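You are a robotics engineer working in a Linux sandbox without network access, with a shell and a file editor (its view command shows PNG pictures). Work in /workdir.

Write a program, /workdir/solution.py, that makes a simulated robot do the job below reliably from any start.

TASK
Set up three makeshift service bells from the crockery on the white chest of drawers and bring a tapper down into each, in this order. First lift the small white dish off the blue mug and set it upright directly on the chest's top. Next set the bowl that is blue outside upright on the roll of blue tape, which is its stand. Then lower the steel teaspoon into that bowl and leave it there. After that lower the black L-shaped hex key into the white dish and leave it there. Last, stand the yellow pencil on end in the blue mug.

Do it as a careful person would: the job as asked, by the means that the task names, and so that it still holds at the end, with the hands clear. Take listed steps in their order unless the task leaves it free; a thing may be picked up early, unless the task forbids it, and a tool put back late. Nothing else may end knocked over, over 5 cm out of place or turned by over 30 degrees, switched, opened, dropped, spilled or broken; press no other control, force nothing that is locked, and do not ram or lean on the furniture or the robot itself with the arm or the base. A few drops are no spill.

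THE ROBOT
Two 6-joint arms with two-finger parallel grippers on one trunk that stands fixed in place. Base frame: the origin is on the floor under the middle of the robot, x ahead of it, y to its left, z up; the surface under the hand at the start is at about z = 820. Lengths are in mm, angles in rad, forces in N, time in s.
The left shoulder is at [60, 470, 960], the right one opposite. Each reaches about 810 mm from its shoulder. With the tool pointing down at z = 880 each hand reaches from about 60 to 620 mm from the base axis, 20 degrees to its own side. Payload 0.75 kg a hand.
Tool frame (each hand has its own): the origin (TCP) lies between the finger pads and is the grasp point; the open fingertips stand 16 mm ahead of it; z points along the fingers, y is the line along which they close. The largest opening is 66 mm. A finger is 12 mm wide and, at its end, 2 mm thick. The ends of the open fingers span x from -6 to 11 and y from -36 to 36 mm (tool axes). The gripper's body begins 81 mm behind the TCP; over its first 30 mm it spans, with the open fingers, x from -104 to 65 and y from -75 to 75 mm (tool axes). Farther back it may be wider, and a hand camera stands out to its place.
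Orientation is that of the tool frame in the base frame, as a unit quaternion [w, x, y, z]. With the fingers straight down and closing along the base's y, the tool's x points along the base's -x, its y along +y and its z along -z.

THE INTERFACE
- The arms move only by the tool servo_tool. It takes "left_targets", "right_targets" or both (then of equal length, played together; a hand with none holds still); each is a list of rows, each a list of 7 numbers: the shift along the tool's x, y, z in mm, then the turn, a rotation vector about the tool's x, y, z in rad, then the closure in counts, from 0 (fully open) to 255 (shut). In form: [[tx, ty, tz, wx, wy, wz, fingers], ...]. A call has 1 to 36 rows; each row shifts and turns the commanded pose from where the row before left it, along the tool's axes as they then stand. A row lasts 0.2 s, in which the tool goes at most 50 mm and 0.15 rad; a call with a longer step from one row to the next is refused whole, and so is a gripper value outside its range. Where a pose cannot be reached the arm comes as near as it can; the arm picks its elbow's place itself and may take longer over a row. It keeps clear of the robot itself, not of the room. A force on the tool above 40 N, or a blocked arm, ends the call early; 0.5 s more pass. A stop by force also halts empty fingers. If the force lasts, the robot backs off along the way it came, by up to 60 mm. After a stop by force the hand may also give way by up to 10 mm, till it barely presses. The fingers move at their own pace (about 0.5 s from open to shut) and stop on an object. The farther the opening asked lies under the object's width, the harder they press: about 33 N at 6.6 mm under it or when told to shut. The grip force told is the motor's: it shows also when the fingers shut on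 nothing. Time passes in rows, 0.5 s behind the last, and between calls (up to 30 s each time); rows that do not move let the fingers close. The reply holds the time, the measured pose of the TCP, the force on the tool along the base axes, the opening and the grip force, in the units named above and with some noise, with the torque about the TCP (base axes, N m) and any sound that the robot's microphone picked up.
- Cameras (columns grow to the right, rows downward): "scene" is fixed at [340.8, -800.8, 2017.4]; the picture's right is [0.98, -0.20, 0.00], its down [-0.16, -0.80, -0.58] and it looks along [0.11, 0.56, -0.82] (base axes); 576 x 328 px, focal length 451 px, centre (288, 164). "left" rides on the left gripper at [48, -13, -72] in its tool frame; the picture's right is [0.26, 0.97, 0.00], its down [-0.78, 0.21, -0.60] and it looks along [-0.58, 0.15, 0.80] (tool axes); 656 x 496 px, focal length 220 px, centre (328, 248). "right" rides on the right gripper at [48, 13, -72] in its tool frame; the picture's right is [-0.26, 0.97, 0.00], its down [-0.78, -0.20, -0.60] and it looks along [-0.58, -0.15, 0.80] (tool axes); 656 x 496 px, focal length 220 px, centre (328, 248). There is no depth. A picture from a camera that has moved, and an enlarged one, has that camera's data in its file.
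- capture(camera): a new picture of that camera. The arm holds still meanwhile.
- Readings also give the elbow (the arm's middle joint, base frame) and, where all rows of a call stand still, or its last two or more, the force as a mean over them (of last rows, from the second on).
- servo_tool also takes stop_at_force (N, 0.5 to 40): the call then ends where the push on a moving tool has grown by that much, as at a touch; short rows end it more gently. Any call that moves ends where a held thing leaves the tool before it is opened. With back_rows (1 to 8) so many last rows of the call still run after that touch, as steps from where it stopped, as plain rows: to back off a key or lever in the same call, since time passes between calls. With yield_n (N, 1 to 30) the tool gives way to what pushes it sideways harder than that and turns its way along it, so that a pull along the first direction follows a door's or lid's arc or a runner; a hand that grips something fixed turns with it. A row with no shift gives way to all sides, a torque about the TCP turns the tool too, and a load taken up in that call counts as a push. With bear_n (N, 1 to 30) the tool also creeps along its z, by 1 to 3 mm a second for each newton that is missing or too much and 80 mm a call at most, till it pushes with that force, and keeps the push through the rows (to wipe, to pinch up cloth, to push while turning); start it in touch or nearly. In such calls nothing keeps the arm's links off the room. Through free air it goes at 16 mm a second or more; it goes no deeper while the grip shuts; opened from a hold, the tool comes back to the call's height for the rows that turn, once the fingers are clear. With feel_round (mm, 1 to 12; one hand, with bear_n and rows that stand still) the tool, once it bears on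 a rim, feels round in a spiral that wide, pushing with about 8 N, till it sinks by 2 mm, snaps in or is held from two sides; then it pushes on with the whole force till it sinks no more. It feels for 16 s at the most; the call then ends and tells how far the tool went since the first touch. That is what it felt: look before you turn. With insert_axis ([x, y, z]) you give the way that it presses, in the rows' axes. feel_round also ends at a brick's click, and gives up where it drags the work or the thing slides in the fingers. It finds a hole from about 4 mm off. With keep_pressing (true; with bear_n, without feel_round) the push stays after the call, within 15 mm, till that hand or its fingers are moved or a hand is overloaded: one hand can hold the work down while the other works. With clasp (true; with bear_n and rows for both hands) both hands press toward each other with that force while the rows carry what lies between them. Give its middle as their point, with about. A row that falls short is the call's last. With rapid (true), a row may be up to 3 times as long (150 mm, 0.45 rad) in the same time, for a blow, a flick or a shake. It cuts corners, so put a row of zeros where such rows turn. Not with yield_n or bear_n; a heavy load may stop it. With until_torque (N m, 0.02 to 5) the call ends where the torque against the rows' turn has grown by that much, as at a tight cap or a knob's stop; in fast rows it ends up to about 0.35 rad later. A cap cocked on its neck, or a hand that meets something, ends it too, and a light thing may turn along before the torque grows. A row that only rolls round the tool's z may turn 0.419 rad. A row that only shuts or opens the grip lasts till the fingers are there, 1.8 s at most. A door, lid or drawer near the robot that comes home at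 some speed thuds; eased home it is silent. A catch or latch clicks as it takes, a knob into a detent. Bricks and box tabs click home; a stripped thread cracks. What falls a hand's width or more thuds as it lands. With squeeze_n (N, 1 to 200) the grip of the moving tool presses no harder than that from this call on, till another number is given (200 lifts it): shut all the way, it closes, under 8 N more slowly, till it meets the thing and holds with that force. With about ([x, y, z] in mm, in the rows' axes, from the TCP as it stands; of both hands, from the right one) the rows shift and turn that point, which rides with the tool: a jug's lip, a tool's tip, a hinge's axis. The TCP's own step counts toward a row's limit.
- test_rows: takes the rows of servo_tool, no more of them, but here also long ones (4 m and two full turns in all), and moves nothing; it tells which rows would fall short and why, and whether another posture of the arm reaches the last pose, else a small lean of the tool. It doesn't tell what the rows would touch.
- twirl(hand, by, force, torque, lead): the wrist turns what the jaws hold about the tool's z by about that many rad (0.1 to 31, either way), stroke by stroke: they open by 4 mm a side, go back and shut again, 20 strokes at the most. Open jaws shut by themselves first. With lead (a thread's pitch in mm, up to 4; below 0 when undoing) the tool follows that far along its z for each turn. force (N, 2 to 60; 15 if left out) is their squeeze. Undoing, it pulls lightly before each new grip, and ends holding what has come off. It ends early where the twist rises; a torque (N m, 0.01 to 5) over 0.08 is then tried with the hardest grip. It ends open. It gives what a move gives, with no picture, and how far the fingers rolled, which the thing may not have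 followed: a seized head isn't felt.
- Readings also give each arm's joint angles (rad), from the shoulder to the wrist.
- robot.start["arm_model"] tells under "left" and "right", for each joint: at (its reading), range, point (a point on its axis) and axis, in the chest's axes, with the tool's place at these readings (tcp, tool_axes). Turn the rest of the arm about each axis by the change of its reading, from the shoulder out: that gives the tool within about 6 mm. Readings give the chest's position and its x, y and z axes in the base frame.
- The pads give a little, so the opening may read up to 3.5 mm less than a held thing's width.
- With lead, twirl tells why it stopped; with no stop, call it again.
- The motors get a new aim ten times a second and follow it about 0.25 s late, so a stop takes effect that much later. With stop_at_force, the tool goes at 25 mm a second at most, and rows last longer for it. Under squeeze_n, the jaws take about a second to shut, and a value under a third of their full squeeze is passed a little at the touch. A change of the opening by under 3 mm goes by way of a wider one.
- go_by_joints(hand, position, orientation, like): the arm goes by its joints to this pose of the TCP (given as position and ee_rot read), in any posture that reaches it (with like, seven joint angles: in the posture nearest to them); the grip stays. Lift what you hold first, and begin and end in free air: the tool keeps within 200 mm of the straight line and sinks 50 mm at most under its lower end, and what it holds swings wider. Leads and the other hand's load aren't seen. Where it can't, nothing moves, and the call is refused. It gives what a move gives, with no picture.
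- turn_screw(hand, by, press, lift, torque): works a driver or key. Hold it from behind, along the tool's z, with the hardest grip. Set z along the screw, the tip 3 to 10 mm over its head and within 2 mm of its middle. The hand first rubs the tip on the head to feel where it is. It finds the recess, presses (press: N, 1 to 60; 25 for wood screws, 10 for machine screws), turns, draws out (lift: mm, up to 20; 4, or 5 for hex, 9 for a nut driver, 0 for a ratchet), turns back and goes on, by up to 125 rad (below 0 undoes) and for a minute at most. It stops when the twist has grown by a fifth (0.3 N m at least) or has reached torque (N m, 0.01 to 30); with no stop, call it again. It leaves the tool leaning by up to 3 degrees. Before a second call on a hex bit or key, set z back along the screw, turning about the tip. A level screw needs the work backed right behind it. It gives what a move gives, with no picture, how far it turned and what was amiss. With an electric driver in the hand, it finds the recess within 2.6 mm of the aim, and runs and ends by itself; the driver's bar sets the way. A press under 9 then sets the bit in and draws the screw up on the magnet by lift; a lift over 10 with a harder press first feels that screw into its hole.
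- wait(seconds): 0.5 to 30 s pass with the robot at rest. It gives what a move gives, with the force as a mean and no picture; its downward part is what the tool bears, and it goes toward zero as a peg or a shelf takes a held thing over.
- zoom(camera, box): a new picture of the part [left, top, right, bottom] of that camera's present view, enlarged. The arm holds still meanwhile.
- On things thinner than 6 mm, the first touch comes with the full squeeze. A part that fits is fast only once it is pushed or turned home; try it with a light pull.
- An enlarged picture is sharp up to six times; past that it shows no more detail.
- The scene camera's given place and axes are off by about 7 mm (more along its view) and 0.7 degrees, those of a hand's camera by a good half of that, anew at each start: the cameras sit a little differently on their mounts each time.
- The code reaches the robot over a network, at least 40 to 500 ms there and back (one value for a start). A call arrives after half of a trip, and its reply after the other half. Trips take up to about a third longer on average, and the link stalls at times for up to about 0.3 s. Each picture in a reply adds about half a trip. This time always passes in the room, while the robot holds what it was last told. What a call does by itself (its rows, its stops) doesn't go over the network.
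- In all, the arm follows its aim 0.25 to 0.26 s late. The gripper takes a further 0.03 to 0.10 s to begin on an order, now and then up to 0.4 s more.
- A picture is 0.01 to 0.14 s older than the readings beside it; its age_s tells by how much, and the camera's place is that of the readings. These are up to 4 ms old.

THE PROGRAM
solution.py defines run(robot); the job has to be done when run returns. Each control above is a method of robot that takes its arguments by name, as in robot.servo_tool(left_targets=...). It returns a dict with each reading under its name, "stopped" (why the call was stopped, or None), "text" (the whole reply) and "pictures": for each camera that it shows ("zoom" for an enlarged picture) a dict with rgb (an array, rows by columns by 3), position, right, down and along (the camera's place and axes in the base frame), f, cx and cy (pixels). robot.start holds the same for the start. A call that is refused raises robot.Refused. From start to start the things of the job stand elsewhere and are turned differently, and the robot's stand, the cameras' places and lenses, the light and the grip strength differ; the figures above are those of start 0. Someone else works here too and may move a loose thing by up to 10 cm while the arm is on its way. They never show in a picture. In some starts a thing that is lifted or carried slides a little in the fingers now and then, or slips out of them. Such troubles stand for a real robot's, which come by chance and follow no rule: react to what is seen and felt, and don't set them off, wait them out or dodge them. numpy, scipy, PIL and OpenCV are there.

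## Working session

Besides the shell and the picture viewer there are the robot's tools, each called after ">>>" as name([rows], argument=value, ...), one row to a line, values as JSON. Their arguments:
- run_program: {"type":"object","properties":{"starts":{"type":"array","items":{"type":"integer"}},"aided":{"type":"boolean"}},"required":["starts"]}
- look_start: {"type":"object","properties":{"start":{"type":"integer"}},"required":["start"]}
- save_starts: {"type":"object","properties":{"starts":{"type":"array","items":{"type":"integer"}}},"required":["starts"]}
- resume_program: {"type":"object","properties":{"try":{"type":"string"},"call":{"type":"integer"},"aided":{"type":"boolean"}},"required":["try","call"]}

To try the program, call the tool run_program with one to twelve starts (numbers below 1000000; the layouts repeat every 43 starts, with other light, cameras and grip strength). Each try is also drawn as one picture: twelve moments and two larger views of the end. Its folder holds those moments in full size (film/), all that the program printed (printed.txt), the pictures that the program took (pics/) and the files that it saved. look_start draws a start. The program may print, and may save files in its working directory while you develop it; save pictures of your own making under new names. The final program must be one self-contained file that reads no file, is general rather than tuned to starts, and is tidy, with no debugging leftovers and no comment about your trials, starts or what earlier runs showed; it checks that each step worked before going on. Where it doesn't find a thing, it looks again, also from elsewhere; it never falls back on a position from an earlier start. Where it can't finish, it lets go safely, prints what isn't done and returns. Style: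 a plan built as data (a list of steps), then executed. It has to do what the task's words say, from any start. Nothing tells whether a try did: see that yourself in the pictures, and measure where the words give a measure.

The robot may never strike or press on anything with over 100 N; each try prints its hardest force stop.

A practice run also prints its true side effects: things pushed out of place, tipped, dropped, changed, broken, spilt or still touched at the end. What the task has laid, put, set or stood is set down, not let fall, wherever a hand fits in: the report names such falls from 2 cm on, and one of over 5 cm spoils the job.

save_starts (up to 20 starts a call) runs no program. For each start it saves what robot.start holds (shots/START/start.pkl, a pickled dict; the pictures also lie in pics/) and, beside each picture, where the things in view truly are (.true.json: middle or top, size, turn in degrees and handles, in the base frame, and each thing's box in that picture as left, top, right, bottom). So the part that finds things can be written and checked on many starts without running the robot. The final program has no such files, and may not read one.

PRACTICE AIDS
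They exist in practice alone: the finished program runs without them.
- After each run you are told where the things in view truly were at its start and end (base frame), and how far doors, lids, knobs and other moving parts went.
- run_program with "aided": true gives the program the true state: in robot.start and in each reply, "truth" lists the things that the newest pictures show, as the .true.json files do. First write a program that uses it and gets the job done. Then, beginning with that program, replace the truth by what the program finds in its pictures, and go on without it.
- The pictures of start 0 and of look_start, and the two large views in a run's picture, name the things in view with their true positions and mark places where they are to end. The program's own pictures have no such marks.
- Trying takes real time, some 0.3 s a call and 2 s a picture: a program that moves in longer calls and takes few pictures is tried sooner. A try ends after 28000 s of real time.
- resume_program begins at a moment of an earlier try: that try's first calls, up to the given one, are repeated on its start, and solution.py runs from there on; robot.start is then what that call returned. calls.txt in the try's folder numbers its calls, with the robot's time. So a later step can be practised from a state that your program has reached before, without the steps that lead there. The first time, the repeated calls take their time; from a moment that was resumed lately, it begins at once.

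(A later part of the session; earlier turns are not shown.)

```bash
cd /workdir; ls; wc -l parts/*; cat parts/p4_arm.py
```

```text
bak
dev
out
parts
pics
runs
shots
solution.py
start0
  109 parts/p1_geometry.py
  278 parts/p2_shapes.py
  257 parts/p3_vision.py
  324 parts/p4_arm.py
   76 parts/p5_map.py
  210 parts/p6_plan.py
   25 parts/p7_steps.py
  167 parts/p8_survey.py
  235 parts/p9_job.py
 1681 total
# ---------------------------------------------------------------- the arms

LINKS = (305.9, 300.0, 200.0)           # shoulder to elbow, to wrist, to TCP
FINGERTIP = np.array([4.3, 0.0, 16.0])  # middle of the fingertips in the tool frame
WIDEST = 66.0
STILL = np.array([0.03, 0.07, 0.07, 0.05, 0.05, 0.05]) * DEG    # a joint that near its goal is left alone
PLAY = spread(*np.array([0.4, 0.6, 0.6, 2.5, 1.2, 3.0]) * DEG, 4, 4, 3)     # of the joints, and the map's offset


class Setback(Exception):
    """Something went otherwise than planned; the step begins anew with a look at the chest."""


def finger_span(z):
    """A finger's section at the height z in the tool frame: from x, to x, and from y, to y beyond half the gap."""
    back = 15.0 - z
    return -0.5 - 0.34 * back, 9.3 + 0.2 * back, 0.09 * back, 2 + 0.42 * back


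def finger_balls(gap):
    balls = []
    for z in (13.5, 8, 0, -11, -25, -42, -62):
        x0, x1, y0, y1 = finger_span(z)
        radius = max(2.0, (y1 - y0) / 2)
        balls += [(x, way * (gap + y0 + y1) / 2, z, radius)
                  for x in np.linspace(x0 + radius, x1 - radius, 3) for way in (1, -1)]
    return np.array(balls)


def body_balls(side):
    rail = [(0, y, -102, 24) for y in np.linspace(-54, 54, 5)]
    spine = [(x, 0, -105, 27) for x in np.linspace(-80, 40, 6)]
    wrist = [(0, 0, z, 44) for z in (-135, -165, -200)]
    return np.array(rail + spine + wrist + [(54, -13 * side, -86, 24)], float)


def place_balls(pose, balls):
    centres = place(pose, balls[:, :3])
    return np.concatenate([centres, np.broadcast_to(balls[:, 3:], centres.shape[:-1] + (1,))], -1)


class Fingers:
    """The edges of the open fingers that the hand's own camera sees, in the tool frame."""

    def outline(self, eye):
        rows = []
        for way in (1, -1):
            a, b, c, d = np.array([(9.3, 33, 15.5), (-0.45, 32.55, 14.5), (-21.9, 38.2, -48.1),
                                   (18.6, 50.9, -28.7)]) * [1, way, 1]
            rows += [line_edge(eye, p, q, (p + q) / 2 - inside, LIGHT, 1, count)
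                     for p, q, inside, count in ((a, b, d, 6), (b, c, d, 16), (a, d, c, 16))]
        return np.vstack(rows)

    def probes(self, eye):
        return []


class Arm:
    """One arm. Its poses are true ones on the map; `play` is what lies between them and the readings."""

    def __init__(self, robot, hand):
        self.robot, self.hand = robot, hand
        self.side = 1 if hand == "left" else -1
        self.shoulder = np.array([60.0, 470.0 * self.side, 960.0])
        self.body = body_balls(self.side)
        self.home = shift(75, 219 * self.side, 1040) @ turn("z", -1.3 * self.side) @ turn("y", np.pi - 0.1)
        self.play, self.doubt = np.zeros(9), PLAY.copy()
        self.counts = 0
        self.load = None        # the shape in the fingers and its pose in the tool frame
        w, x, y, z = robot.start[f"{hand}_ee_rot"]
        read = shift(robot.start[f"{hand}_position"])
        read[:3, :3] = Rotation.from_quat([x, y, z, w]).as_matrix()
        self.zeros = self.solve(read) - self.joint_readings(robot.start)
        self.take_reading(robot.start)
        self.aim = self.looked_from = self.angles
        self.bias = np.zeros(6)  # lead of the aim over each joint in the middle of its dead band
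        self.mount = inverse(self.chain(self.angles)[-1]) @ camera_pose(robot.start["pictures"][hand])
        self.calibrated = False

    # The linkage

    def chain(self, angles):
        """The frames of the six joints and of the tool."""
        frames = [shift(self.shoulder)]
        for axis, length, angle in zip("zyyzyz", (0, 0, *LINKS[:2], 0, 0), np.moveaxis(angles, -1, 0)):
            frames.append(frames[-1] @ shift(0, 0, length) @ turn(axis, angle))
        return frames[1:] + [frames[-1] @ shift(0, 0, LINKS[2])]

    def wrist(self, pose):
        return pose[..., :3, 3] - LINKS[2] * pose[..., :3, 2] - self.shoulder

    def solve(self, pose):
        """The joint angles for a pose (or several), with the elbow up."""
        x, y, z = np.moveaxis(self.wrist(pose), -1, 0)
        upper, fore = LINKS[:2]
        elbow = np.arccos(np.clip((x * x + y * y + z * z - upper ** 2 - fore ** 2) / (2 * upper * fore), -1, 1))
        heading = np.arctan2(y, x)
        reach = np.arctan2(np.hypot(x, y), z) - np.arctan2(fore * np.sin(elbow), upper + fore * np.cos(elbow))
        rest = turn("y", -reach - elbow) @ turn("z", -heading) @ pose
        return np.stack([heading, reach, elbow, np.arctan2(rest[..., 1, 2], rest[..., 0, 2]), lean(rest),
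                         np.arctan2(rest[..., 2, 1], -rest[..., 2, 0])], -1)

    def strain(self, pose, longest=592):
        """How hard a pose is for the arm: 0 at ease, and without bounds near a limit or a straight wrist."""
        _, reach, elbow, twist, bend, roll = np.moveaxis(self.solve(pose), -1, 0)
        stretch = np.linalg.norm(self.wrist(pose), axis=-1)
        parts = np.array([ramp(stretch, longest - 62, longest), ramp(reach, 1.25, 1.39), ramp(elbow, 2.4, 2.8),
                          ramp(abs(twist), 1.2, 2.5), ramp(-bend, -0.6, -0.22), ramp(bend, 1.95, 2.15),
                          ramp(abs(roll), 2.6, 2.95)])
        return np.where(parts.max(0) < 1, (parts ** 3 + 2 * parts ** 16).sum(0), np.inf)

    def raised(self, pose, height):
        """The pose lifted, and drawn toward the shoulder where the arm would be too short for it."""
        wrist = self.wrist(pose)
        longest = np.maximum(np.linalg.norm(wrist, axis=-1), 566)
        level = np.sqrt(np.maximum(longest ** 2 - (wrist[..., 2] + height) ** 2, 1))
        excess = np.maximum(1 - level / np.hypot(wrist[..., 0], wrist[..., 1]), 0)
        return shift(-excess * wrist[..., 0], -excess * wrist[..., 1], height) @ pose

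    def links(self, pose):
        """Balls along the forearm and the upper arm."""
        frames = self.chain(self.solve(pose))
        return np.concatenate([place_balls(frames[k], np.array([(0, 0, z, 42.0) for z in range(100, 301, 50)]))
                               for k in (1, 2)], -2)

    # Readings

    def joint_readings(self, reply):
        """The readings of the six joints that move, with the same sense of turn for both arms."""
        return np.delete(reply[f"{self.hand}_joint angles"], 2) * [-self.side, 1, 1, -self.side, 1, -self.side]

    def take_reading(self, reply):
        self.angles, self.gap = self.zeros + self.joint_readings(reply), reply[f"{self.hand}_finger_gap"]

    @property
    def pose(self):
        return shift(self.play[6:]) @ self.chain(self.angles + self.play[:6])[-1]

    @property
    def held(self):
        return self.pose @ self.load[1]

    def angles_for(self, pose):
        return self.solve(shift(-self.play[6:]) @ pose) - self.play[:6]

    def sensitivity(self):
        """How the tool's pose changes with the play."""
        *joints, tool = self.chain(self.angles + self.play[:6])
        axes = [frame[:3, "xyz".index(axis)] for frame, axis in zip(joints, "zyyzyz")]
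        columns = [np.r_[np.cross(axis, tool[:3, 3] - frame[:3, 3]), axis] for frame, axis in zip(joints, axes)]
        return np.column_stack(columns + [np.eye(6, 3)])

    # Moves

    def play_rows(self, rows):
        """Tells whether the rows ran to their end."""
        for start in range(0, len(rows), 36):
            reply = self.robot.servo_tool(**{f"{self.hand}_targets": rows[start:start + 36]})
            self.take_reading(reply)
            if reply["stopped"]:
                note("STOP", reply["stopped"][:90], np.linalg.norm(self.wrist(self.pose)))
                self.aim = self.angles
            if self.load and (self.gap < self.load[0].thickness[0] / 3 or "left the tool" in (reply["stopped"] or "")):
                name, self.load = self.load[0].name, None
                raise Setback(f"the {name} has slipped from the fingers")
            if reply["stopped"]:
                return False
        return True

    def sticking(self, angles):
        """Half the dead band that friction gives each joint; the shoulder's grows with the reach."""
        reach = np.hypot(*self.wrist(self.chain(angles)[-1])[:2])
        return np.array([0.1, np.interp(reach, (330, 540), (0.55, 1.1)), 0.28, 0.08, 0.08, 0.08]) * DEG

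    def run_to(self, goal, pace):
        """Takes the joints straight to these angles, at most `pace` mm a row. Tells whether nothing stopped them.

        Each joint's aim keeps to that edge of its dead band where it moves toward the goal.
        Of shoulder and elbow, one that stays is drawn the same way as the other.
        """
        start = self.angles
        way = np.sign(goal - start) * (abs(goal - start) > STILL)
        way[1:3] = way[1] or 0.6 * way[2], way[2] or (2.5 if way[1] < 0 else 0.6) * way[1]
        first, last = (angles + self.bias + way * self.sticking(angles) for angles in (start, goal))
        aims = [self.aim]
        for aim, most in ((first, 40), (last, pace)):
            line = self.chain(np.linspace(aims[-1], aim, 9))[-1]
            steps = np.array([difference(b, a) for a, b in zip(line, line[1:])]) * [1, 1, 1, 280, 280, 280]
            longest = np.linalg.norm(steps.reshape(-1, 3), axis=1).max()
            aims += list(np.linspace(aims[-1], aim, int(8 * longest / most) + 2)[1:])
        line = self.chain(np.array(aims))[-1]
        rows = [[*difference(inverse(a) @ b, np.eye(4)).tolist(), self.counts] for a, b in zip(line, line[1:])]
        self.aim = last
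        if not self.play_rows(rows + [[0] * 6 + [self.counts]]):
            return False
        lead, moved, half = self.aim - self.angles, self.angles - start, self.sticking(self.angles)
        self.bias = np.where(moved * np.sign(way) > 4 * STILL, lead - np.sign(way) * half,
                             np.clip(self.bias, lead - half, lead + half))
        return True

    def legs(self, pose):
        """The joint angles by which a move to the pose goes.

        Where the arm is nearly straight, the friction of a shoulder and an elbow that turn opposite ways reads
        as an overload. There they take turns, and the one that lifts the hand goes first.
        """
        start, goal = self.angles, self.angles_for(pose)
        change = goal - start
        bent = 1.05 if self.load and self.load[0] is BOWL else 0.8
        if change[1] * change[2] > 0 or abs(change[1]) < STILL[1]:
            return [goal]
        further = np.linalg.norm(self.wrist(pose)) - np.linalg.norm(self.wrist(self.pose))
        if abs(further) < 1:
            goal = self.angles_for(shift(-further * unit(self.wrist(pose))) @ pose)
            goal[2] = start[2]
        if abs(further) < 1 or min(start[2], goal[2]) > bent:
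            return [goal]
        border = start + change * np.clip((bent - start[2]) / change[2], 0, 1)
        a, b = (start, border) if change[2] > 0 else (border, goal)
        middle = self.chain((a + b) / 2)
        wrist = self.chain(np.r_[(a[0] + b[0]) / 2, np.minimum(a, b)[1:]])[3]
        corner = self.solve(shift(wrist[:3, 3] - middle[3][:3, 3]) @ middle[-1])
        points = [start, a, corner, b, goal]
        return [q for before, q in zip(points, points[1:]) if not np.allclose(before, q)]

    def move(self, pose, pace):
        """Goes to the pose by the joints. Friction alone can stop the arm, so a stopped move is taken up again."""
        for share in (1, 0.6, 0.4):
            legs, before = self.legs(pose), None
            for goal in legs:
                if before is not None:
                    goal = np.where(abs(goal - before) < 1e-6, self.angles, goal)
                if not self.run_to(goal, pace * share):
                    break
                before = goal
            else:
                return
        raise Setback(f"the {self.hand} arm is held up")

    def travel(self, poses):
        for pose in poses:
            self.move(pose, 20.0 if self.load else 35.0)

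    def miss(self, pose):
        change = difference(pose, self.pose)
        return np.linalg.norm(change[:3]) + 40 * np.linalg.norm(change[3:])

    def settle(self, pose, within, tries):
        for _ in range(tries):
            if self.miss(pose) > within:
                self.move(pose, 12.0)

    def over(self, pose):
        return self.pose[2, 3] - pose[2, 3]

    def descend(self, pose, height):
        """Comes down to this height over the pose in ever shorter steps. Tells whether the way was free."""
        lefts = [self.over(pose) - height]
        while lefts[-1] > 1.2:
            if len(lefts) > 3 and lefts[-4] - lefts[-1] < min(lefts[-1], 10) / 2 or len(lefts) > 15:
                return lefts[-1] < 4
            self.move(self.raised(pose, height + max(lefts[-1] - 25, 0.3 * lefts[-1] - 1.5, 0)), 12.0)
            lefts.append(self.over(pose) - height)
        note("descend", np.array(lefts), difference(self.pose, self.raised(pose, height)) * [1, 1, 1, 57, 57, 57])
        return True

    def touch_down(self, pose, below):
        """Creeps down toward the pose and at most so far below it, till something bears the hand."""
        heights, biases = [self.over(pose)], [self.bias]
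        while heights[-1] > 1 - below:
            goal = self.angles_for(self.raised(pose, heights[-1] - 2.5))
            goal[1:3] = np.maximum(goal, self.angles)[1:3]
            stopped = not self.run_to(goal, 12.0)
            heights.append(self.over(pose))
            biases.append(self.bias)
            if stopped or len(heights) > 3 and heights[-4] - heights[-1] < 2.5:
                note("touch", np.array(heights))
                self.bias = biases[max(len(biases) - 4, 0)]
                self.run_to(self.angles + 2 * STILL * [0, 1, 1, 0, 0, 0], 12.0)
                return
        note("no touch", np.array(heights))

    def open(self, gap):
        self.counts = int(np.clip(255 * (1 - gap / WIDEST), 0, 255))
        if abs(self.gap - gap) > 2:
            self.play_rows([[0] * 6 + [self.counts]] * 3)

    def shut(self):
        self.counts = 255
        self.play_rows([[0] * 6 + [255]] * 7)

    # The hand's camera

    def view(self, top):
        picture = self.robot.capture(camera=self.hand)["pictures"][self.hand]
        view = View(picture, self.pose @ self.mount, top)
        if not self.calibrated and self.gap > WIDEST - 2:
            seen = fit(view, Fingers(), self.pose, spread(4, 4, 4, 0.005, 0.005, 0.005), 24)
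            if seen.support > 0.6:
                self.mount, self.calibrated = inverse(seen.pose) @ view.pose, True
                view.pose = self.pose @ self.mount
        for way in (1, -1):
            corners = [(x, way * (self.gap / 2 + y), z) for z in np.linspace(16, -75, 20)
                       for x in finger_span(z)[:2] for y in finger_span(z)[2:]]
            knuckle = [(26, way * (self.gap / 2 + y), z) for y in (8, 30) for z in (-45, -60)]
            view.cover(place(self.pose, corners + knuckle), 4)
        return view

    def locate(self, view, landmarks):
        """Corrects the play, and with it the view's pose, by where the landmarks' edges lie in the view."""
        self.doubt += PLAY * min(0.5, 0.01 + 0.25 * np.sum((self.angles - self.looked_from) ** 2))
        self.looked_from = self.angles
        jacobian, pivot = self.sensitivity(), shift(self.pose[:3, 3])
        doubt = jacobian @ self.doubt @ jacobian.T
        reach = int(np.clip(700 * np.sqrt(np.trace(doubt[3:, 3:])), 9, 36))
        seen = best_fit(view, Edges(landmarks, pivot), pivot, doubt, reach)
        if seen.support > 0.45:
            gain = self.doubt @ jacobian.T @ np.linalg.inv(doubt)
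            self.play -= gain @ difference(seen.pose, pivot)
            self.doubt -= gain @ (doubt - seen.doubt) @ gain.T
            view.pose = self.pose @ self.mount
        note("locate", "%.2f" % seen.support, self.play[:6] / DEG, self.play[6:])
```

```bash
cd /workdir; cat parts/p9_job.py; cat /tmp/ja3.py; cat dev/stub.py dev/harness.py dev/build.py
```

```text
# ---------------------------------------------------------------- doing it

HELD = spread(4, 1.5, 4, 0.06, 0.1, 0.06)   # doubt about a held thing, in the tool's axes
ATTEMPTS = 8                                # for each step


class Job:
    def __init__(self, robot):
        self.arms = [Arm(robot, hand) for hand in ("left", "right")]
        self.camera = SceneCamera(robot)
        self.table = None

    def go(self, arm, pose):
        arm.travel(route(self.table, arm, pose) if self.table else [pose])

    def park(self):
        for arm in self.arms:
            if apart(arm.pose, arm.home) > 60:
                self.go(arm, arm.home)

    # Looking

    def look(self, arm):
        """A view from the hand. It sets the arm's pose right, and that of crockery in the fingers."""
        view = arm.view(self.table.top)
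        if arm.load and isinstance(arm.load[0], Round):
            shape, hold = arm.load
            about = lever(arm.held[:3, 3] - arm.pose[:3, 3]) @ np.kron(np.eye(2), arm.pose[:3, :3])
            seen = best_fit(view, shape, arm.held, about @ HELD @ about.T, 24)
            note("load", shape.name, "%.2f %.2f" % (seen.support, seen.share), difference(inverse(arm.pose) @ seen.pose, hold) * [1, 1, 1, 57, 57, 57], "gap", arm.gap)
            if seen.support > 0.6:
                arm.load = shape, inverse(arm.pose) @ seen.pose
        if arm.load:
            view.cover(place(arm.held, arm.load[0].hull), 12)
        arm.locate(view, self.table.landmarks(view))
        return view

    def wake(self, arm):
        """Opens the hand. Its first look is taken from high above the things, as its pose is still in doubt."""
        arm.open(WIDEST)
        if not arm.calibrated:
            self.go(arm, shift(365, 140 * arm.side, 1135) @ turn("z", -0.8 * arm.side) @ turn("y", np.pi - 0.25))
            self.look(arm)

    def lookouts(self, places):
        """Views from the hands: of these places first, then of the whole top."""
        for target in places + list(place(self.table.top, [(-30, y, 0) for y in (320, 110, -110, -320)])):
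            arm = min(self.arms, key=lambda arm: np.linalg.norm(target - arm.shoulder))
            x, y, _ = target - arm.shoulder
            height = 40 if BOTTLE in self.table.things else 150
            pose = shift(arm.shoulder) @ turn("z", np.arctan2(y, x)) @ shift(min(np.hypot(x, y) - 150, 450), 0, height)
            pose = pose @ turn("y", np.pi - 0.2)
            if hand_gap(self.table, arm, pose[None], WIDEST)[0] < 20:
                pose = arm.raised(pose, 70)
            self.wake(arm)
            self.go(arm, pose)
            note("LOOKOUT", target)
            yield self.look(arm)
            self.park()

    def survey(self):
        """Maps the things with the scene camera, and looks from the hands for those that it doesn't show."""
        self.park()
        scene = self.camera.view()
        self.table = self.table or Table(self.camera.top)
        before = dict(self.table.things)
        for shapes in (ROUND_THINGS, SLIM_THINGS):
            missing = update_map(scene, self.table, shapes)
            self.table.things.update({shape: before[shape] for shape in missing if shape in before})
            if BOTTLE in missing and BOTTLE in before:
                missing.remove(BOTTLE)
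            places = [before[shape][:3, 3] for shape in missing if shape in before]
            for view in self.lookouts(places) if missing else ():
                missing = update_map(view, self.table, missing)
                if not missing:
                    break
        self.park()
        note("TRUTH", self.table)

    def check_support(self, arm, view, support):
        """Finds the support anew; where the hand's view doesn't show it, in the scene camera's."""
        pose = self.table.things[support]
        seen = seen_near(view, self.table, support, pose, 12)
        note("find", support.name, seen, pose)
        if seen.quality < SURE or seen.share < 0.4:
            view = self.camera.view()
            view.cover(place(arm.held, arm.load[0].hull), 6)
            seen = seen_near(view, self.table, support, pose)
            note("find", support.name, seen, pose)
            if seen.quality > LIKELY:
                return
            seen = seen_on_top(view, self.table, support)
        if seen.quality > SURE:
            self.table.things[support] = seen.pose

    # Handling

    def pick(self, arm, shape, grasp):
        things, crockery = self.table.things, isinstance(shape, Round)
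        grip = inverse(lying(shape, things[shape])) @ grasp
        self.wake(arm)
        self.go(arm, arm.raised(grasp, 75))
        for height, opening in ((42, WIDEST), (25 if crockery else 14, shape.opening)):
            view = self.look(arm)
            seen = seen_near(view, self.table, shape, things[shape], 12)
            note("find", shape.name, seen, things[shape])
            if seen.quality < LIKELY:
                update_map(view, self.table, [shape])
                raise Setback(f"the {shape.name} is not where it was")
            things[shape] = seen.pose
            grasp = lying(shape, seen.pose) @ grip
            arm.open(opening)
            arm.settle(arm.raised(grasp, height), 3.0, 3)
        if not arm.descend(grasp, 0 if crockery else 9):
            raise Setback(f"the fingers have met something over the {shape.name}")
        if not crockery:
            arm.touch_down(grasp, 14)
        arm.shut()
        note("shut", arm.gap, difference(arm.pose, grasp) * [1, 1, 1, 57, 57, 57])
        if not shape.thickness[0] < arm.gap < shape.thickness[1]:
            raise Setback(f"the fingers have no sound grip on the {shape.name}")
        arm.load = shape, inverse(grasp) @ things.pop(shape)
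        arm.travel([arm.raised(grasp, 50)])
        arm.settle(arm.raised(grasp, 45), 12.0, 2)
        self.look(arm)
        if arm.gap < shape.thickness[0]:
            raise Setback(f"the {shape.name} has slid in the fingers")

    def hover(self, arm, goal):
        """Brings the load over the best of the goal's poses, and returns that one."""
        shape, hold = arm.load
        turning = Rotation.from_matrix(goal.poses[:, :3, :3] @ arm.held[:3, :3].T).magnitude()
        goal = replace(goal, costs=goal.costs + 0.2 * turning)
        cost, end, _ = best_release(self.table, arm, shape, hold[None], 0, goal, slack=8)
        if not np.isfinite(cost):
            raise Setback(f"the {shape.name} can't be set down as it is held")
        self.go(arm, arm.raised(goal.poses[end] @ inverse(hold), goal.approach + 15))
        return goal.poses[end]

    def lower(self, arm, end, approach):
        """Lowers the load till it is borne, lets go and takes the hand away."""
        shape = arm.load[0]
        for _ in range(2):
            arm.settle(arm.raised(end @ inverse(arm.load[1]), approach), 3.0, 4)
            self.look(arm)
        release = end @ inverse(arm.load[1])
        if not arm.descend(release, 13):
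            arm.travel([arm.raised(release, approach)])
            raise Setback(f"the {shape.name} has met something on its way down")
        arm.touch_down(release, 3 if shape in (KEY, SPOON) else 20)
        note("release", difference(arm.pose, release) * [1, 1, 1, 57, 57, 57])
        self.table.things[shape], arm.load = end, None
        arm.open(shape.opening)
        if shape is PENCIL:
            arm.travel([arm.pose @ shift(0, 0, -45)])

    def put_on_top(self, arm, spot):
        goal = on_top(self.table, arm.load[0], spot)
        self.lower(arm, self.hover(arm, goal), goal.approach)

    def put_into(self, arm, step):
        for _ in range(3):
            expected = self.table.things[step.support]
            end = self.hover(arm, into(self.table, step))
            self.check_support(arm, self.look(arm), step.support)
            found = self.table.things[step.support]
            if apart(found, expected) < 15 and lean(end @ inverse(arm.held)) < 8 * DEG:
                return self.lower(arm, shift(found[:3, 3] - expected[:3, 3]) @ end, step.approach)
        raise Setback(f"the {step.thing.name} doesn't come into line with the {step.support.name}")

    def let_go(self, arm, origin):
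        """Sets down what the hand still holds, best where it came from, and takes the hand clear."""
        if arm.load:
            for spot in [origin, *islice(free_spots(self.table, arm.load[0], [arm], [1]), 8)]:
                with suppress(Setback):
                    if arm.load:
                        self.put_on_top(arm, spot)
        if arm.load:
            arm.touch_down(arm.pose, arm.held[2, 3] - TOP + 20)
            arm.load = None
        if arm.gap < 25:
            arm.open(30)
        arm.travel([arm.raised(arm.pose, 60)])

    def attempt(self, step):
        """One move toward the step's end. Tells whether there was any to make."""
        if not {step.thing, step.support} - {CHEST} <= set(self.table.things):
            return False
        move = choose_move(self.table, self.arms, step, PLAN[PLAN.index(step) + 1:])
        if move.arm is None:
            return False
        note("MOVE", step.thing.name, move.arm.hand, "%.1f" % move.cost, move.spot, "tilt %.0f" % (180 - lean(move.grasp) / DEG))
        origin = np.r_[self.table.things[step.thing][:2, 3], TOP]
        try:
            self.pick(move.arm, step.thing, move.grasp)
            if move.spot is None:
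                self.put_into(move.arm, step)
            else:
                self.put_on_top(move.arm, move.spot)
        except Setback as setback:
            note("SETBACK", setback)
            print(f"Setback: {setback}.")
        finally:
            self.let_go(move.arm, origin)
        return True

    def left_to_do(self):
        return [step for step in PLAN if not (self.table and self.table.rests_on(step.thing, step.support))]

    def run(self):
        """Surveys and makes one move at a time, always for the first step that the survey doesn't show done."""
        spent = Counter()
        while True:
            try:
                self.survey()
                steps = self.left_to_do()
                if not steps or spent[steps[0].words] >= ATTEMPTS:
                    return steps
                spent[steps[0].words] += 1 if self.attempt(steps[0]) else ATTEMPTS / 2
            except Setback as setback:
                note("SETBACK", setback)
                print(f"Setback: {setback}.")
                spent[None] += 1
                if spent[None] >= ATTEMPTS:
                    return self.left_to_do()


def run(robot):
    steps = Job(robot).run()
    for step in steps:
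        print(f"Not done: {step.words}.")
    if not steps:
        print("The three bells are set up, each with its tapper.")
import sys; sys.path.insert(0,'/tmp')
from ld import *
np.set_printoptions(precision=2,suppress=True,linewidth=220,floatmode='fixed')
for a in sys.argv[2:]:
  lo,hi=map(int,a.split('-'))
  for x in rows(sys.argv[1]):
    if lo<=x['n']<=hi: print(x['n'],x['rows'],'z%.1f D%.0f'%(x['z'],x['D']),'dq',((x['q']-x['q0'])*57.3)[[0,1,2,4]],'lead',((x['aim']-x['q'])*57.3)[[0,1,2,4]],'F%.0f'%np.linalg.norm(x['F']),'STOP'*x['stop'])
import os, sys
os.environ['OMP_NUM_THREADS']='1'; os.environ['OPENBLAS_NUM_THREADS']='1'
sys.path.insert(0,'/workdir/dev')
import harness
def run(robot): harness.main(robot)
"""Development wrapper: logs calls and notes; truth (if aided) goes to the notes only."""
import pickle, time, traceback, os, numpy as np
from load import load
np.set_printoptions(precision=1,suppress=True,linewidth=200)
N={'dish':'small dish','bowl':'cereal bowl','tape':'masking tape','spoon':'teaspoon','hex key':'hex key','pencil':'pencil','mug':'mug','bottle':'water bottle'}
class Proxy:
    def __init__(s,robot):
        s.r=robot; s.start=robot.start; s.Refused=robot.Refused; s.n=0; s.truth={}; s.f=open('calls.pkl','wb'); s.store('start',{},robot.start)
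    def store(s,name,kw,r):
        for t in r.get('truth',[]): s.truth[t['name']]=t
        r=dict(r); r.pop('truth',None) if False else 0; r['pictures']={c:{k:v for k,v in p.items() if k!='rgb'} for c,p in r.get('pictures',{}).items()}
        pickle.dump((s.n,name,kw,r),s.f); s.f.flush()
    def __getattr__(s,name):
        def call(**kw):
            r=getattr(s.r,name)(**kw); s.n+=1; s.store(name,kw,r); return r
        return call
def tpose(S,T,s):
    t=T[N[s.name]]; P=S.shift(*t['centre'][:2],t['foot_top_z'][0])@S.turn('z',t['yaw']*S.DEG)
    return P@S.shift(-18.5,0,0) if s is S.MUG else P@S.shift(0,-15.5,0) if s is S.KEY else P
def brief(T,names=None):
    return ' | '.join('%s %s y%.0f t%.0f'%(n[-4:],np.array(t['centre']).astype(int),t['yaw'],t['tilt']) for n,t in T.items() if 'tilt' in t and n not in('lid','water bottle') and (names is None or n in names))
def noter(S,p,log):
    cur=[None]
    def note(*a):
        if a[0]=='MOVE': cur[0]=N[a[1]]
        if a[0]=='map': a=['map']+['%s%s %.2f'%(s.name[:4],'?'*(s in a[2]),x.quality) for s,x in a[1].items()]
        if a[0]=='find':
            x=a[2]; a=['find',a[1],'%.2f/%.2f/%.2f'%(x.support,x.share,x.colour),S.difference(x.pose,a[3])*[1,1,1,57,57,57]]
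        if a[0]=='TRUTH':
            print('%4d'%p.n,'MAP',' | '.join('%s %s t%.0f'%(s.name[:4],P[:3,3].astype(int),S.lean(P)/S.DEG) for s,P in a[1].things.items()),file=log); a=['TRUTH',brief(p.truth)]
        t=p.truth.get(cur[0]); extra=' @ %s z%s y%.0f t%.0f'%(np.array(t['centre'][:2]).astype(int),np.array(t['foot_top_z']).astype(int),t['yaw'],t['tilt']) if t and a[0] in('shut','load','release','SETBACK','find') else ''
        print('%4d'%p.n,*a,extra,file=log,flush=True)
    return note
def main(robot,patch=None):
    S=load(); p=Proxy(robot); t0=time.process_time(); S.note=note=noter(S,p,open('notes.txt','w'))
    if patch: patch(S,p,note)
    try: S.run(p)
    except Exception: traceback.print_exc(); note(traceback.format_exc())
    note('END cpu %.0f'%(time.process_time()-t0))
"""Joins the parts into the self-contained program, without the development notes."""
import glob,re,ast,sys
src='\n\n\n'.join(open(f).read().strip('\n') for f in sorted(glob.glob('/workdir/parts/p*.py')))+'\n'
src=src.replace('SKEW=[0.3]\n','').replace('SKEW[0]','0.3')
src=''.join(l for l in src.splitlines(True) if not re.match(r'\s*note\(',l))
src=re.sub(r'\n{4,}','\n\n\n',src)
assert 'note(' not in src; ast.parse(src)
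open(sys.argv[1] if len(sys.argv)>1 else '/workdir/solution.py','w').write(src)
print(src.count('\n'),'lines; long:',[i+1 for i,l in enumerate(src.splitlines()) if len(l)>120])
```

```bash
cd /workdir; cat parts/p1_geometry.py parts/p2_shapes.py
```

```text
"""Sets up three service bells: dish, bowl and mug, each with its tapper.

The scene camera maps the chest's top. Each step of PLAN is then planned on that map, steered by the
camera of the working hand, and checked in a new survey before the next one begins.
Lengths are in mm and angles in rad; poses are 4 x 4 matrices in the base frame.
"""
from collections import Counter
from contextlib import suppress
from dataclasses import dataclass, replace
from itertools import islice, product

import cv2
import numpy as np
from scipy.spatial.transform import Rotation

# ---------------------------------------------------------------- geometry

UP = np.array([0.0, 0.0, 1.0])
DEG = np.pi / 180


def unit(v):
    v = np.asarray(v, float)
    return v / np.maximum(np.linalg.norm(v, axis=-1, keepdims=True), 1e-9)


def shift(x, y=None, z=None):
    """The pose that shifts by a vector, or by three numbers (arrays of them give arrays of poses)."""
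    v = np.asarray(x, float) if y is None else np.stack(np.broadcast_arrays(x, y, z), -1)
    pose = np.tile(np.eye(4), v.shape[:-1] + (1, 1))
    pose[..., :3, 3] = v
    return pose


def turn(axis, angle):
    """The pose that turns about the axis 'x', 'y' or 'z'."""
    i, j = {"x": (1, 2), "y": (2, 0), "z": (0, 1)}[axis]
    pose = np.tile(np.eye(4), np.shape(angle) + (1, 1))
    pose[..., i, i] = pose[..., j, j] = np.cos(angle)
    pose[..., j, i] = np.sin(angle)
    pose[..., i, j] = -np.sin(angle)
    return pose


def inverse(pose):
    return np.linalg.inv(pose)


def place(pose, points):
    """Points given in the frame of a pose (or of several), in the frame that the pose is given in."""
    return np.asarray(points, float) @ np.swapaxes(pose[..., :3, :3], -1, -2) + pose[..., None, :3, 3]


def nudged(pose, change):
    """The pose shifted by change[:3] and turned about its own origin by the rotation vector change[3:]."""
    new = pose.copy()
    new[:3, 3] += change[:3]
    new[:3, :3] = Rotation.from_rotvec(change[3:]).as_matrix() @ pose[:3, :3]
    return new


def difference(new, old):
    """The change for which nudged(old, change) is new."""
    return np.r_[new[:3, 3] - old[:3, 3], Rotation.from_matrix(new[:3, :3] @ old[:3, :3].T).as_rotvec()]


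def lever(arm):
    """Converts a small change about a pivot into the change about the point at `arm` from it."""
    matrix = np.eye(6)
    matrix[:3, 3:] = np.cross(arm, np.eye(3))
    return matrix


def spread(*sigmas):
    return np.diag(np.square(sigmas))


def apart(a, b):
    """The level distance between two poses."""
    return np.linalg.norm(a[..., :2, 3] - b[..., :2, 3], axis=-1)


def lean(pose):
    return np.arccos(np.clip(pose[..., 2, 2], -1, 1))


def to_polyline(points, corners):
    """The distances of points from a line through the corners."""
    least = np.inf
    for a, b in zip(corners[:-1], corners[1:]):
        off = points - a
        off = off - np.clip(off @ (b - a) / ((b - a) @ (b - a)), 0, 1)[..., None] * (b - a)
        least = np.minimum(least, np.einsum("...i,...i", off, off))
    return np.sqrt(least)


def along_polyline(corners, step):
    """Points about a step apart on a line through the corners, whose further columns are blended too."""
    corners = np.asarray(corners, float)
    run = np.r_[0, np.cumsum(np.linalg.norm(np.diff(corners[:, :3], axis=0), axis=1))]
    at = np.linspace(0, run[-1], int(np.ceil(run[-1] / step)) + 1)
    return np.column_stack([np.interp(at, run, column) for column in corners.T])


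def around(radius, height, count):
    angle = np.arange(count) * 2 * np.pi / count
    return np.column_stack([radius * np.cos(angle), radius * np.sin(angle), np.full(count, float(height))])


# ---------------------------------------------------------------- the things
#
# A thing's frame has its origin on the surface that it rests on, under its middle, with z up.
# Its outline, seen from an eye, is a table with a row for each point of it: the point, the outward
# normal of the plane of sight, the channel that shows the edge and the sign of its step outward
# (0 for either). Its probes are points that must show a certain colour. Of a thing that is handled,
# `opening` is the gap with which the fingers come, `thickness` the range of the gap in a sound grip,
# and `reach` how far the wrist may be from the shoulder while it is held.

TOP = 820.0                             # height of the chest's top
HALF_TOP = np.array([225.0, 450.0])     # half its depth and width
LIGHT, BLUE = 0, 1


def edge_rows(points, normals, channel, sign):
    return np.column_stack([points, normals, np.full((len(points), 2), (channel, sign))])


def curve_edge(eye, points, tangents, outward, channel, sign):
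    normals = unit(np.cross(tangents, eye - points))
    return edge_rows(points, normals * np.sign((normals * outward).sum(1))[:, None], channel, sign)


def line_edge(eye, a, b, outward, channel, sign, count):
    points = a + (b - a) * np.linspace(0.06, 0.94, count)[:, None]
    return curve_edge(eye, points, b - a, outward, channel, sign)


def ring_edge(eye, radius, height, channel, sign, count, side=0):
    """A level circle, or only its near (side 1) or far (side -1) part."""
    points = around(radius, height, count)
    outward = unit(points * [1, 1, 0])
    normals = unit(np.cross(np.cross(UP, outward), eye - points)) * np.sign(eye[2] - height)
    return edge_rows(points, normals, channel, sign)[side * ((eye - points) * outward).sum(1) >= 0]


def flank_edge(eye, profile, channel, sign, count):
    """Both flanks of a body of revolution whose profile is given as (radius, height), from below."""
    radii, heights = np.transpose(profile)
    height = np.linspace(heights[0], heights[-1], count + 2)[1:-1]
    radius = np.interp(height, heights, radii)
    slope = (np.interp(height + 3, heights, radii) - np.interp(height - 3, heights, radii)) / 6
    cosine = (radius + slope * (eye[2] - height)) / max(np.hypot(*eye[:2]), 1.0)
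    rows = []
    for way in (1, -1):
        angle = np.arctan2(eye[1], eye[0]) + way * np.arccos(np.clip(cosine, -1, 1))
        points = np.column_stack([radius * np.cos(angle), radius * np.sin(angle), height])
        normals = unit(np.column_stack([np.cos(angle), np.sin(angle), -slope]))
        rows.append(edge_rows(points, normals, channel, sign)[abs(cosine) < 0.95])
    return np.vstack(rows)


def rod_edge(eye, a, b, channel, sign, count):
    """Both sides of a round rod between two ends, each given as (x, y, z, radius)."""
    a, b = np.array(a, float), np.array(b, float)
    axis = a + (b - a) * np.linspace(0.04, 0.96, count)[:, None]
    normals = unit(np.cross((b - a)[:3], eye - axis[:, :3]))
    return np.vstack([edge_rows(axis[:, :3] + way * axis[:, 3:] * normals, way * normals, channel, sign)
                      for way in (1, -1)])


def end_edge(eye, end, outward, channel, sign):
    """The end of a rod; it counts four times, as nothing else tells the place along the rod."""
    points = np.tile(np.array(end, float), (4, 1))
    return curve_edge(eye, points, np.cross(outward, eye - points), outward, channel, sign)


def near_side(eye, radius, height):
    points = around(radius, height, 24)
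    return points[unit(points * [1, 1, 0]) @ unit(eye * [1, 1, 0]) > 0.45]


class Round:
    """A body of revolution: its section is a line of (radius, height) with a half thickness.

    Its grips pinch the wall: the fingertips' radius and height, and the tool's outward and sideways lean in degrees.
    """
    lies, least_share = shift(0, 0, [0]), 0.5

    def __init__(self):
        self.section = np.array(self.section, float)
        self.radius, self.height = self.section.max(0) + self.half
        rings = along_polyline(np.column_stack([self.section, np.zeros(len(self.section))]), 14)[:, :2]
        points = np.vstack([around(r, z, max(1, int(r / 2.2))) for r, z in rings])
        self.balls = np.column_stack([points, np.full(len(points), self.half)])
        self.hull = np.vstack([around(r + self.half, z + way * self.half, 24) for r, z in self.section for way in (-1, 1)])

    def distance(self, points):
        flat = np.stack([np.hypot(points[..., 0], points[..., 1]), points[..., 2]], -1)
        return to_polyline(flat, self.section) - self.half


class Slim:
    """A long thing: its spine is a line of (x, y, z, radius). It is gripped at its holds, with any of the tilts."""
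    lies, least_share = turn("z", np.arange(120) * 3 * DEG), 0.6
    tilts, opening, thickness, reach = (-45, -30, -15, 0, 15, 30, 45), 30, (3, 11), 592

    def __init__(self):
        self.spine = np.array(self.spine, float)
        self.balls = along_polyline(self.spine, 7)
        self.radius = np.hypot(*self.spine[:, :2].T).max() + 3
        self.height = self.spine[:, 2].max() + 3
        self.hull = np.vstack([self.balls[:, :3] + way * self.balls[:, 3:] for way in np.vstack([np.eye(3), -np.eye(3)])])

    def distance(self, points):
        return np.min([to_polyline(points, pair[:, :3]) - pair[:, 3].mean()
                       for pair in np.stack([self.spine[:-1], self.spine[1:]], 1)], 0)


class Dish(Round):
    name = "dish"
    section, half = [(0, 2), (36, 2), (43, 7), (46, 13), (48, 21)], 2.0
    grips = [(45.0, 9.8, 17, tilt) for tilt in (-45, -30, -15, 0, 15, 30, 45)]
    opening, thickness, reach = 30, (1, 9), 592

    def outline(self, eye):
        return np.vstack([ring_edge(eye, 49.5, 22, LIGHT, -1, 72, side=1), ring_edge(eye, 49.5, 22, LIGHT, 0, 72, side=-1)])

    def probes(self, eye):
        return [("pale", np.vstack([around(40, 22, 10), around(20, 22, 5)]))]


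class Bowl(Round):
    name = "bowl"
    section, half = [(0, 7), (30, 7), (31, 2), (31, 7), (45, 14), (57, 24), (65, 36), (70, 50), (73, 66)], 2.0
    grips = [(66.4, 40, 18, 0), (66.8, 41, 17, -15), (67.5, 43, 16, -30), (68, 44, 15, -38), (68.2, 45, 15, -45)]
    opening, thickness, reach = 36, (6.5, 16), 570

    def outline(self, eye):
        return ring_edge(eye, 73.3, 67.5, LIGHT, -1, 90)

    def probes(self, eye):
        return [("pale", np.vstack([around(64, 67, 12), around(30, 67, 6)]))]


class Tape(Round):
    name = "tape"
    section, half = [(42, 4), (51, 4), (51, 21), (42, 21), (42, 4)], 4.0
    least_share = 0.25

    def outline(self, eye):
        return np.vstack([ring_edge(eye, 55, 25, BLUE, -1, 48, side=-1), ring_edge(eye, 41, 25, BLUE, 1, 40),
                          ring_edge(eye, 55, 0.3, BLUE, -1, 48, side=1),
                          flank_edge(eye, [(55, 0), (55, 25)], BLUE, -1, 3)])

    def probes(self, eye):
        return [("blue", np.vstack([around(48, 25, 16), near_side(eye, 55, 10)])), ("not blue", around(28, 25, 8)),
                ("not blue", near_side(eye, 66, 0))]


class Mug(Round):
    name = "mug"
    section, half = [(0, 3), (36.5, 3), (36.5, 92.5)], 2.5
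    handle = np.array([(40, 0, 80), (58, 0, 81), (70, 0, 68), (71, 0, 48), (60, 0, 32), (40, 0, 26)], float)

    def __init__(self):
        super().__init__()
        self.radius = 78

    def distance(self, points):
        return np.minimum(super().distance(points), to_polyline(points, self.handle) - 8)

    def outline(self, eye):
        return np.vstack([ring_edge(eye, 37, 1.5, BLUE, -1, 40, side=1), ring_edge(eye, 37.5, 94, BLUE, 1, 40),
                          flank_edge(eye, [(37.5, 3), (39.3, 92)], BLUE, -1, 12)])

    def probes(self, eye):
        return [("blue", np.vstack([near_side(eye, 37.5, height) for height in (12, 30, 50)]))]


class Bottle(Round):
    name = "bottle"
    section, half = [(0, 16), (16, 16), (16, 140), (0, 200)], 16.0
    least_share = 1.0

    def outline(self, eye):
        return np.vstack([ring_edge(eye, 15.5, 216, BLUE, 1, 24, side=-1),
                          ring_edge(eye, 15.5, 203, BLUE, 1, 24, side=1)])

    def probes(self, eye):
        return [("yellow", around(9, 215, 8)), ("not yellow", around(32, 212, 12))]


class Spoon(Slim):
    name = "spoon"
    spine = [(-66, 0, 2.5, 3), (-48, 0, 3, 3), (0, 0, 10, 2.5), (24, 0, 11, 2.5), (40, 0, 8, 8), (60, 0, 8, 8)]
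    holds = (-40, -30, -18, -6)

    def outline(self, eye):
        angle = np.linspace(-2.7, 2.7, 24)
        head = np.column_stack([49.5 + 22 * np.cos(angle), 14.2 * np.sin(angle), np.full(24, 9.0)])
        tangents = np.column_stack([-22 * np.sin(angle), 14.2 * np.cos(angle), np.zeros(24)])
        return np.vstack([curve_edge(eye, head, tangents, head - [48, 0, 9], LIGHT, 0),
                          rod_edge(eye, (-66, 0, 2, 4.4), (-45, 0, 3, 4.4), LIGHT, 0, 4),
                          rod_edge(eye, (-42, 0, 3.3, 4.2), (18, 0, 12, 2.4), LIGHT, 0, 11),
                          end_edge(eye, (-70, 0, 2), -np.eye(3)[0], LIGHT, 0)])

    def probes(self, eye):
        axis = along_polyline(self.spine[:4, :3], 9)
        beside = np.vstack([axis[:-1] + [0, 17, 0], axis[:-1] - [0, 17, 0], around(30, 6, 8)[[0, 1, 2, 6, 7]] * [1.3, 1, 1] + [49, 0, 0], [(-82, 0, 0)]])
        head = np.vstack([around(5, 8, 5), around(10.5, 9, 12)]) * [1.6, 1, 1] + [49, 0, 0]
        return [("steel", head), ("steel", axis), ("not steel", beside)]


class Key(Slim):
    """The short leg is at the +x end and points along +y; with the other face up, the frame's z points down."""
    name = "hex key"
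    spine = [(-45, 0, 2.5, 2.7), (38, 0, 2.5, 2.7), (45, 7, 2.5, 2.7), (45, 31, 2.5, 2.7)]
    lies = np.vstack([Slim.lies, Slim.lies @ shift(0, 0, 5) @ turn("x", np.pi)])
    holds, opening = (-20, -8, 6), 26

    def outline(self, eye):
        return np.vstack([rod_edge(eye, (-47, 0, 2.5, 2.7), (37, 0, 2.5, 2.7), LIGHT, 1, 16),
                          rod_edge(eye, (45, 8, 2.5, 2.7), (45, 33, 2.5, 2.7), LIGHT, 1, 7),
                          end_edge(eye, (-47.5, 0, 2.5), -np.eye(3)[0], LIGHT, 1),
                          end_edge(eye, (45, 33.5, 2.5), np.eye(3)[1], LIGHT, 1)])

    def probes(self, eye):
        long_leg, short_leg = along_polyline(self.spine[:2, :3], 7), along_polyline(self.spine[2:, :3], 5)
        beside = np.vstack([long_leg[:-1] + [0, 10, 0], long_leg - [0, 10, 0], short_leg + [10, 0, 0]])
        return [("black", long_leg), ("black", short_leg), ("not black", beside)]


class Pencil(Slim):
    """The point is at the +x end."""
    name = "pencil"
    spine = [(-83, 0, 3.7, 3.8), (74, 0, 3.7, 3.8), (87, 0, 3.7, 1)]
    holds, tilts = (-40, -28, 28, 40), (-45, -35, -25, -12, 0, 12, 25, 35, 45)

    def outline(self, eye):
        return np.vstack([rod_edge(eye, (-63, 0, 3.7, 3.7), (74, 0, 3.7, 3.7), BLUE, 1, 24),
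                          rod_edge(eye, (76, 0, 3.7, 3.3), (85, 0, 3.7, 1.7), BLUE, 1, 2),
                          end_edge(eye, (-63.5, 0, 3.7), -np.eye(3)[0], BLUE, 1),
                          end_edge(eye, (-86.5, 0, 3.7), -np.eye(3)[0], BLUE, 1),
                          end_edge(eye, (86.5, 0, 3.7), np.eye(3)[0], BLUE, 1)])

    def probes(self, eye):
        axis = along_polyline([(-59, 0, 3.7), (75, 0, 3.7)], 8)
        return [("yellow", axis), ("not yellow", np.vstack([axis[::2] + [0, 12, 0], axis[::2] - [0, 12, 0]])),
                ("pink", along_polyline([(-84, 0, 3.7), (-80, 0, 3.7)], 2)), ("yellow", axis[[0, 0, -1, -1]])]


class Chest:
    """The slab of the chest's top; the frame's origin is the middle of its upper face."""
    name = "chest"

    def outline(self, eye):
        corners = np.array([(-1, -1, 0), (1, -1, 0), (1, 1, 0), (-1, 1, 0)]) * [*HALF_TOP, 0]
        rows = []
        for a, b in zip(corners, np.roll(corners, -1, 0)):
            count, facing = int(np.linalg.norm(b - a) / 18), unit(eye - a) @ unit(a + b) > 0.1
            rows.append(line_edge(eye, a, b, a + b, LIGHT, 0, count))
            if facing:
                rows.append(line_edge(eye, a - 20 * UP, b - 20 * UP, -UP, LIGHT, -1, count // 2))
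        return np.vstack(rows)

    def probes(self, eye):
        inside = np.array([(x, y, 0) for x in (-0.9, 0, 0.9) for y in np.linspace(-0.95, 0.95, 9)])
        return [("pale", inside * [*HALF_TOP, 0])]


class Edges:
    """Outlines given in the base frame, taken together as one shape at a pose that has no turn."""

    def __init__(self, rows, pose):
        self.rows = rows - np.r_[pose[:3, 3], np.zeros(5)]

    def outline(self, eye):
        return self.rows.copy()

    def probes(self, eye):
        return []


DISH, BOWL, TAPE, MUG, BOTTLE = Dish(), Bowl(), Tape(), Mug(), Bottle()
SPOON, KEY, PENCIL, CHEST = Spoon(), Key(), Pencil(), Chest()
```

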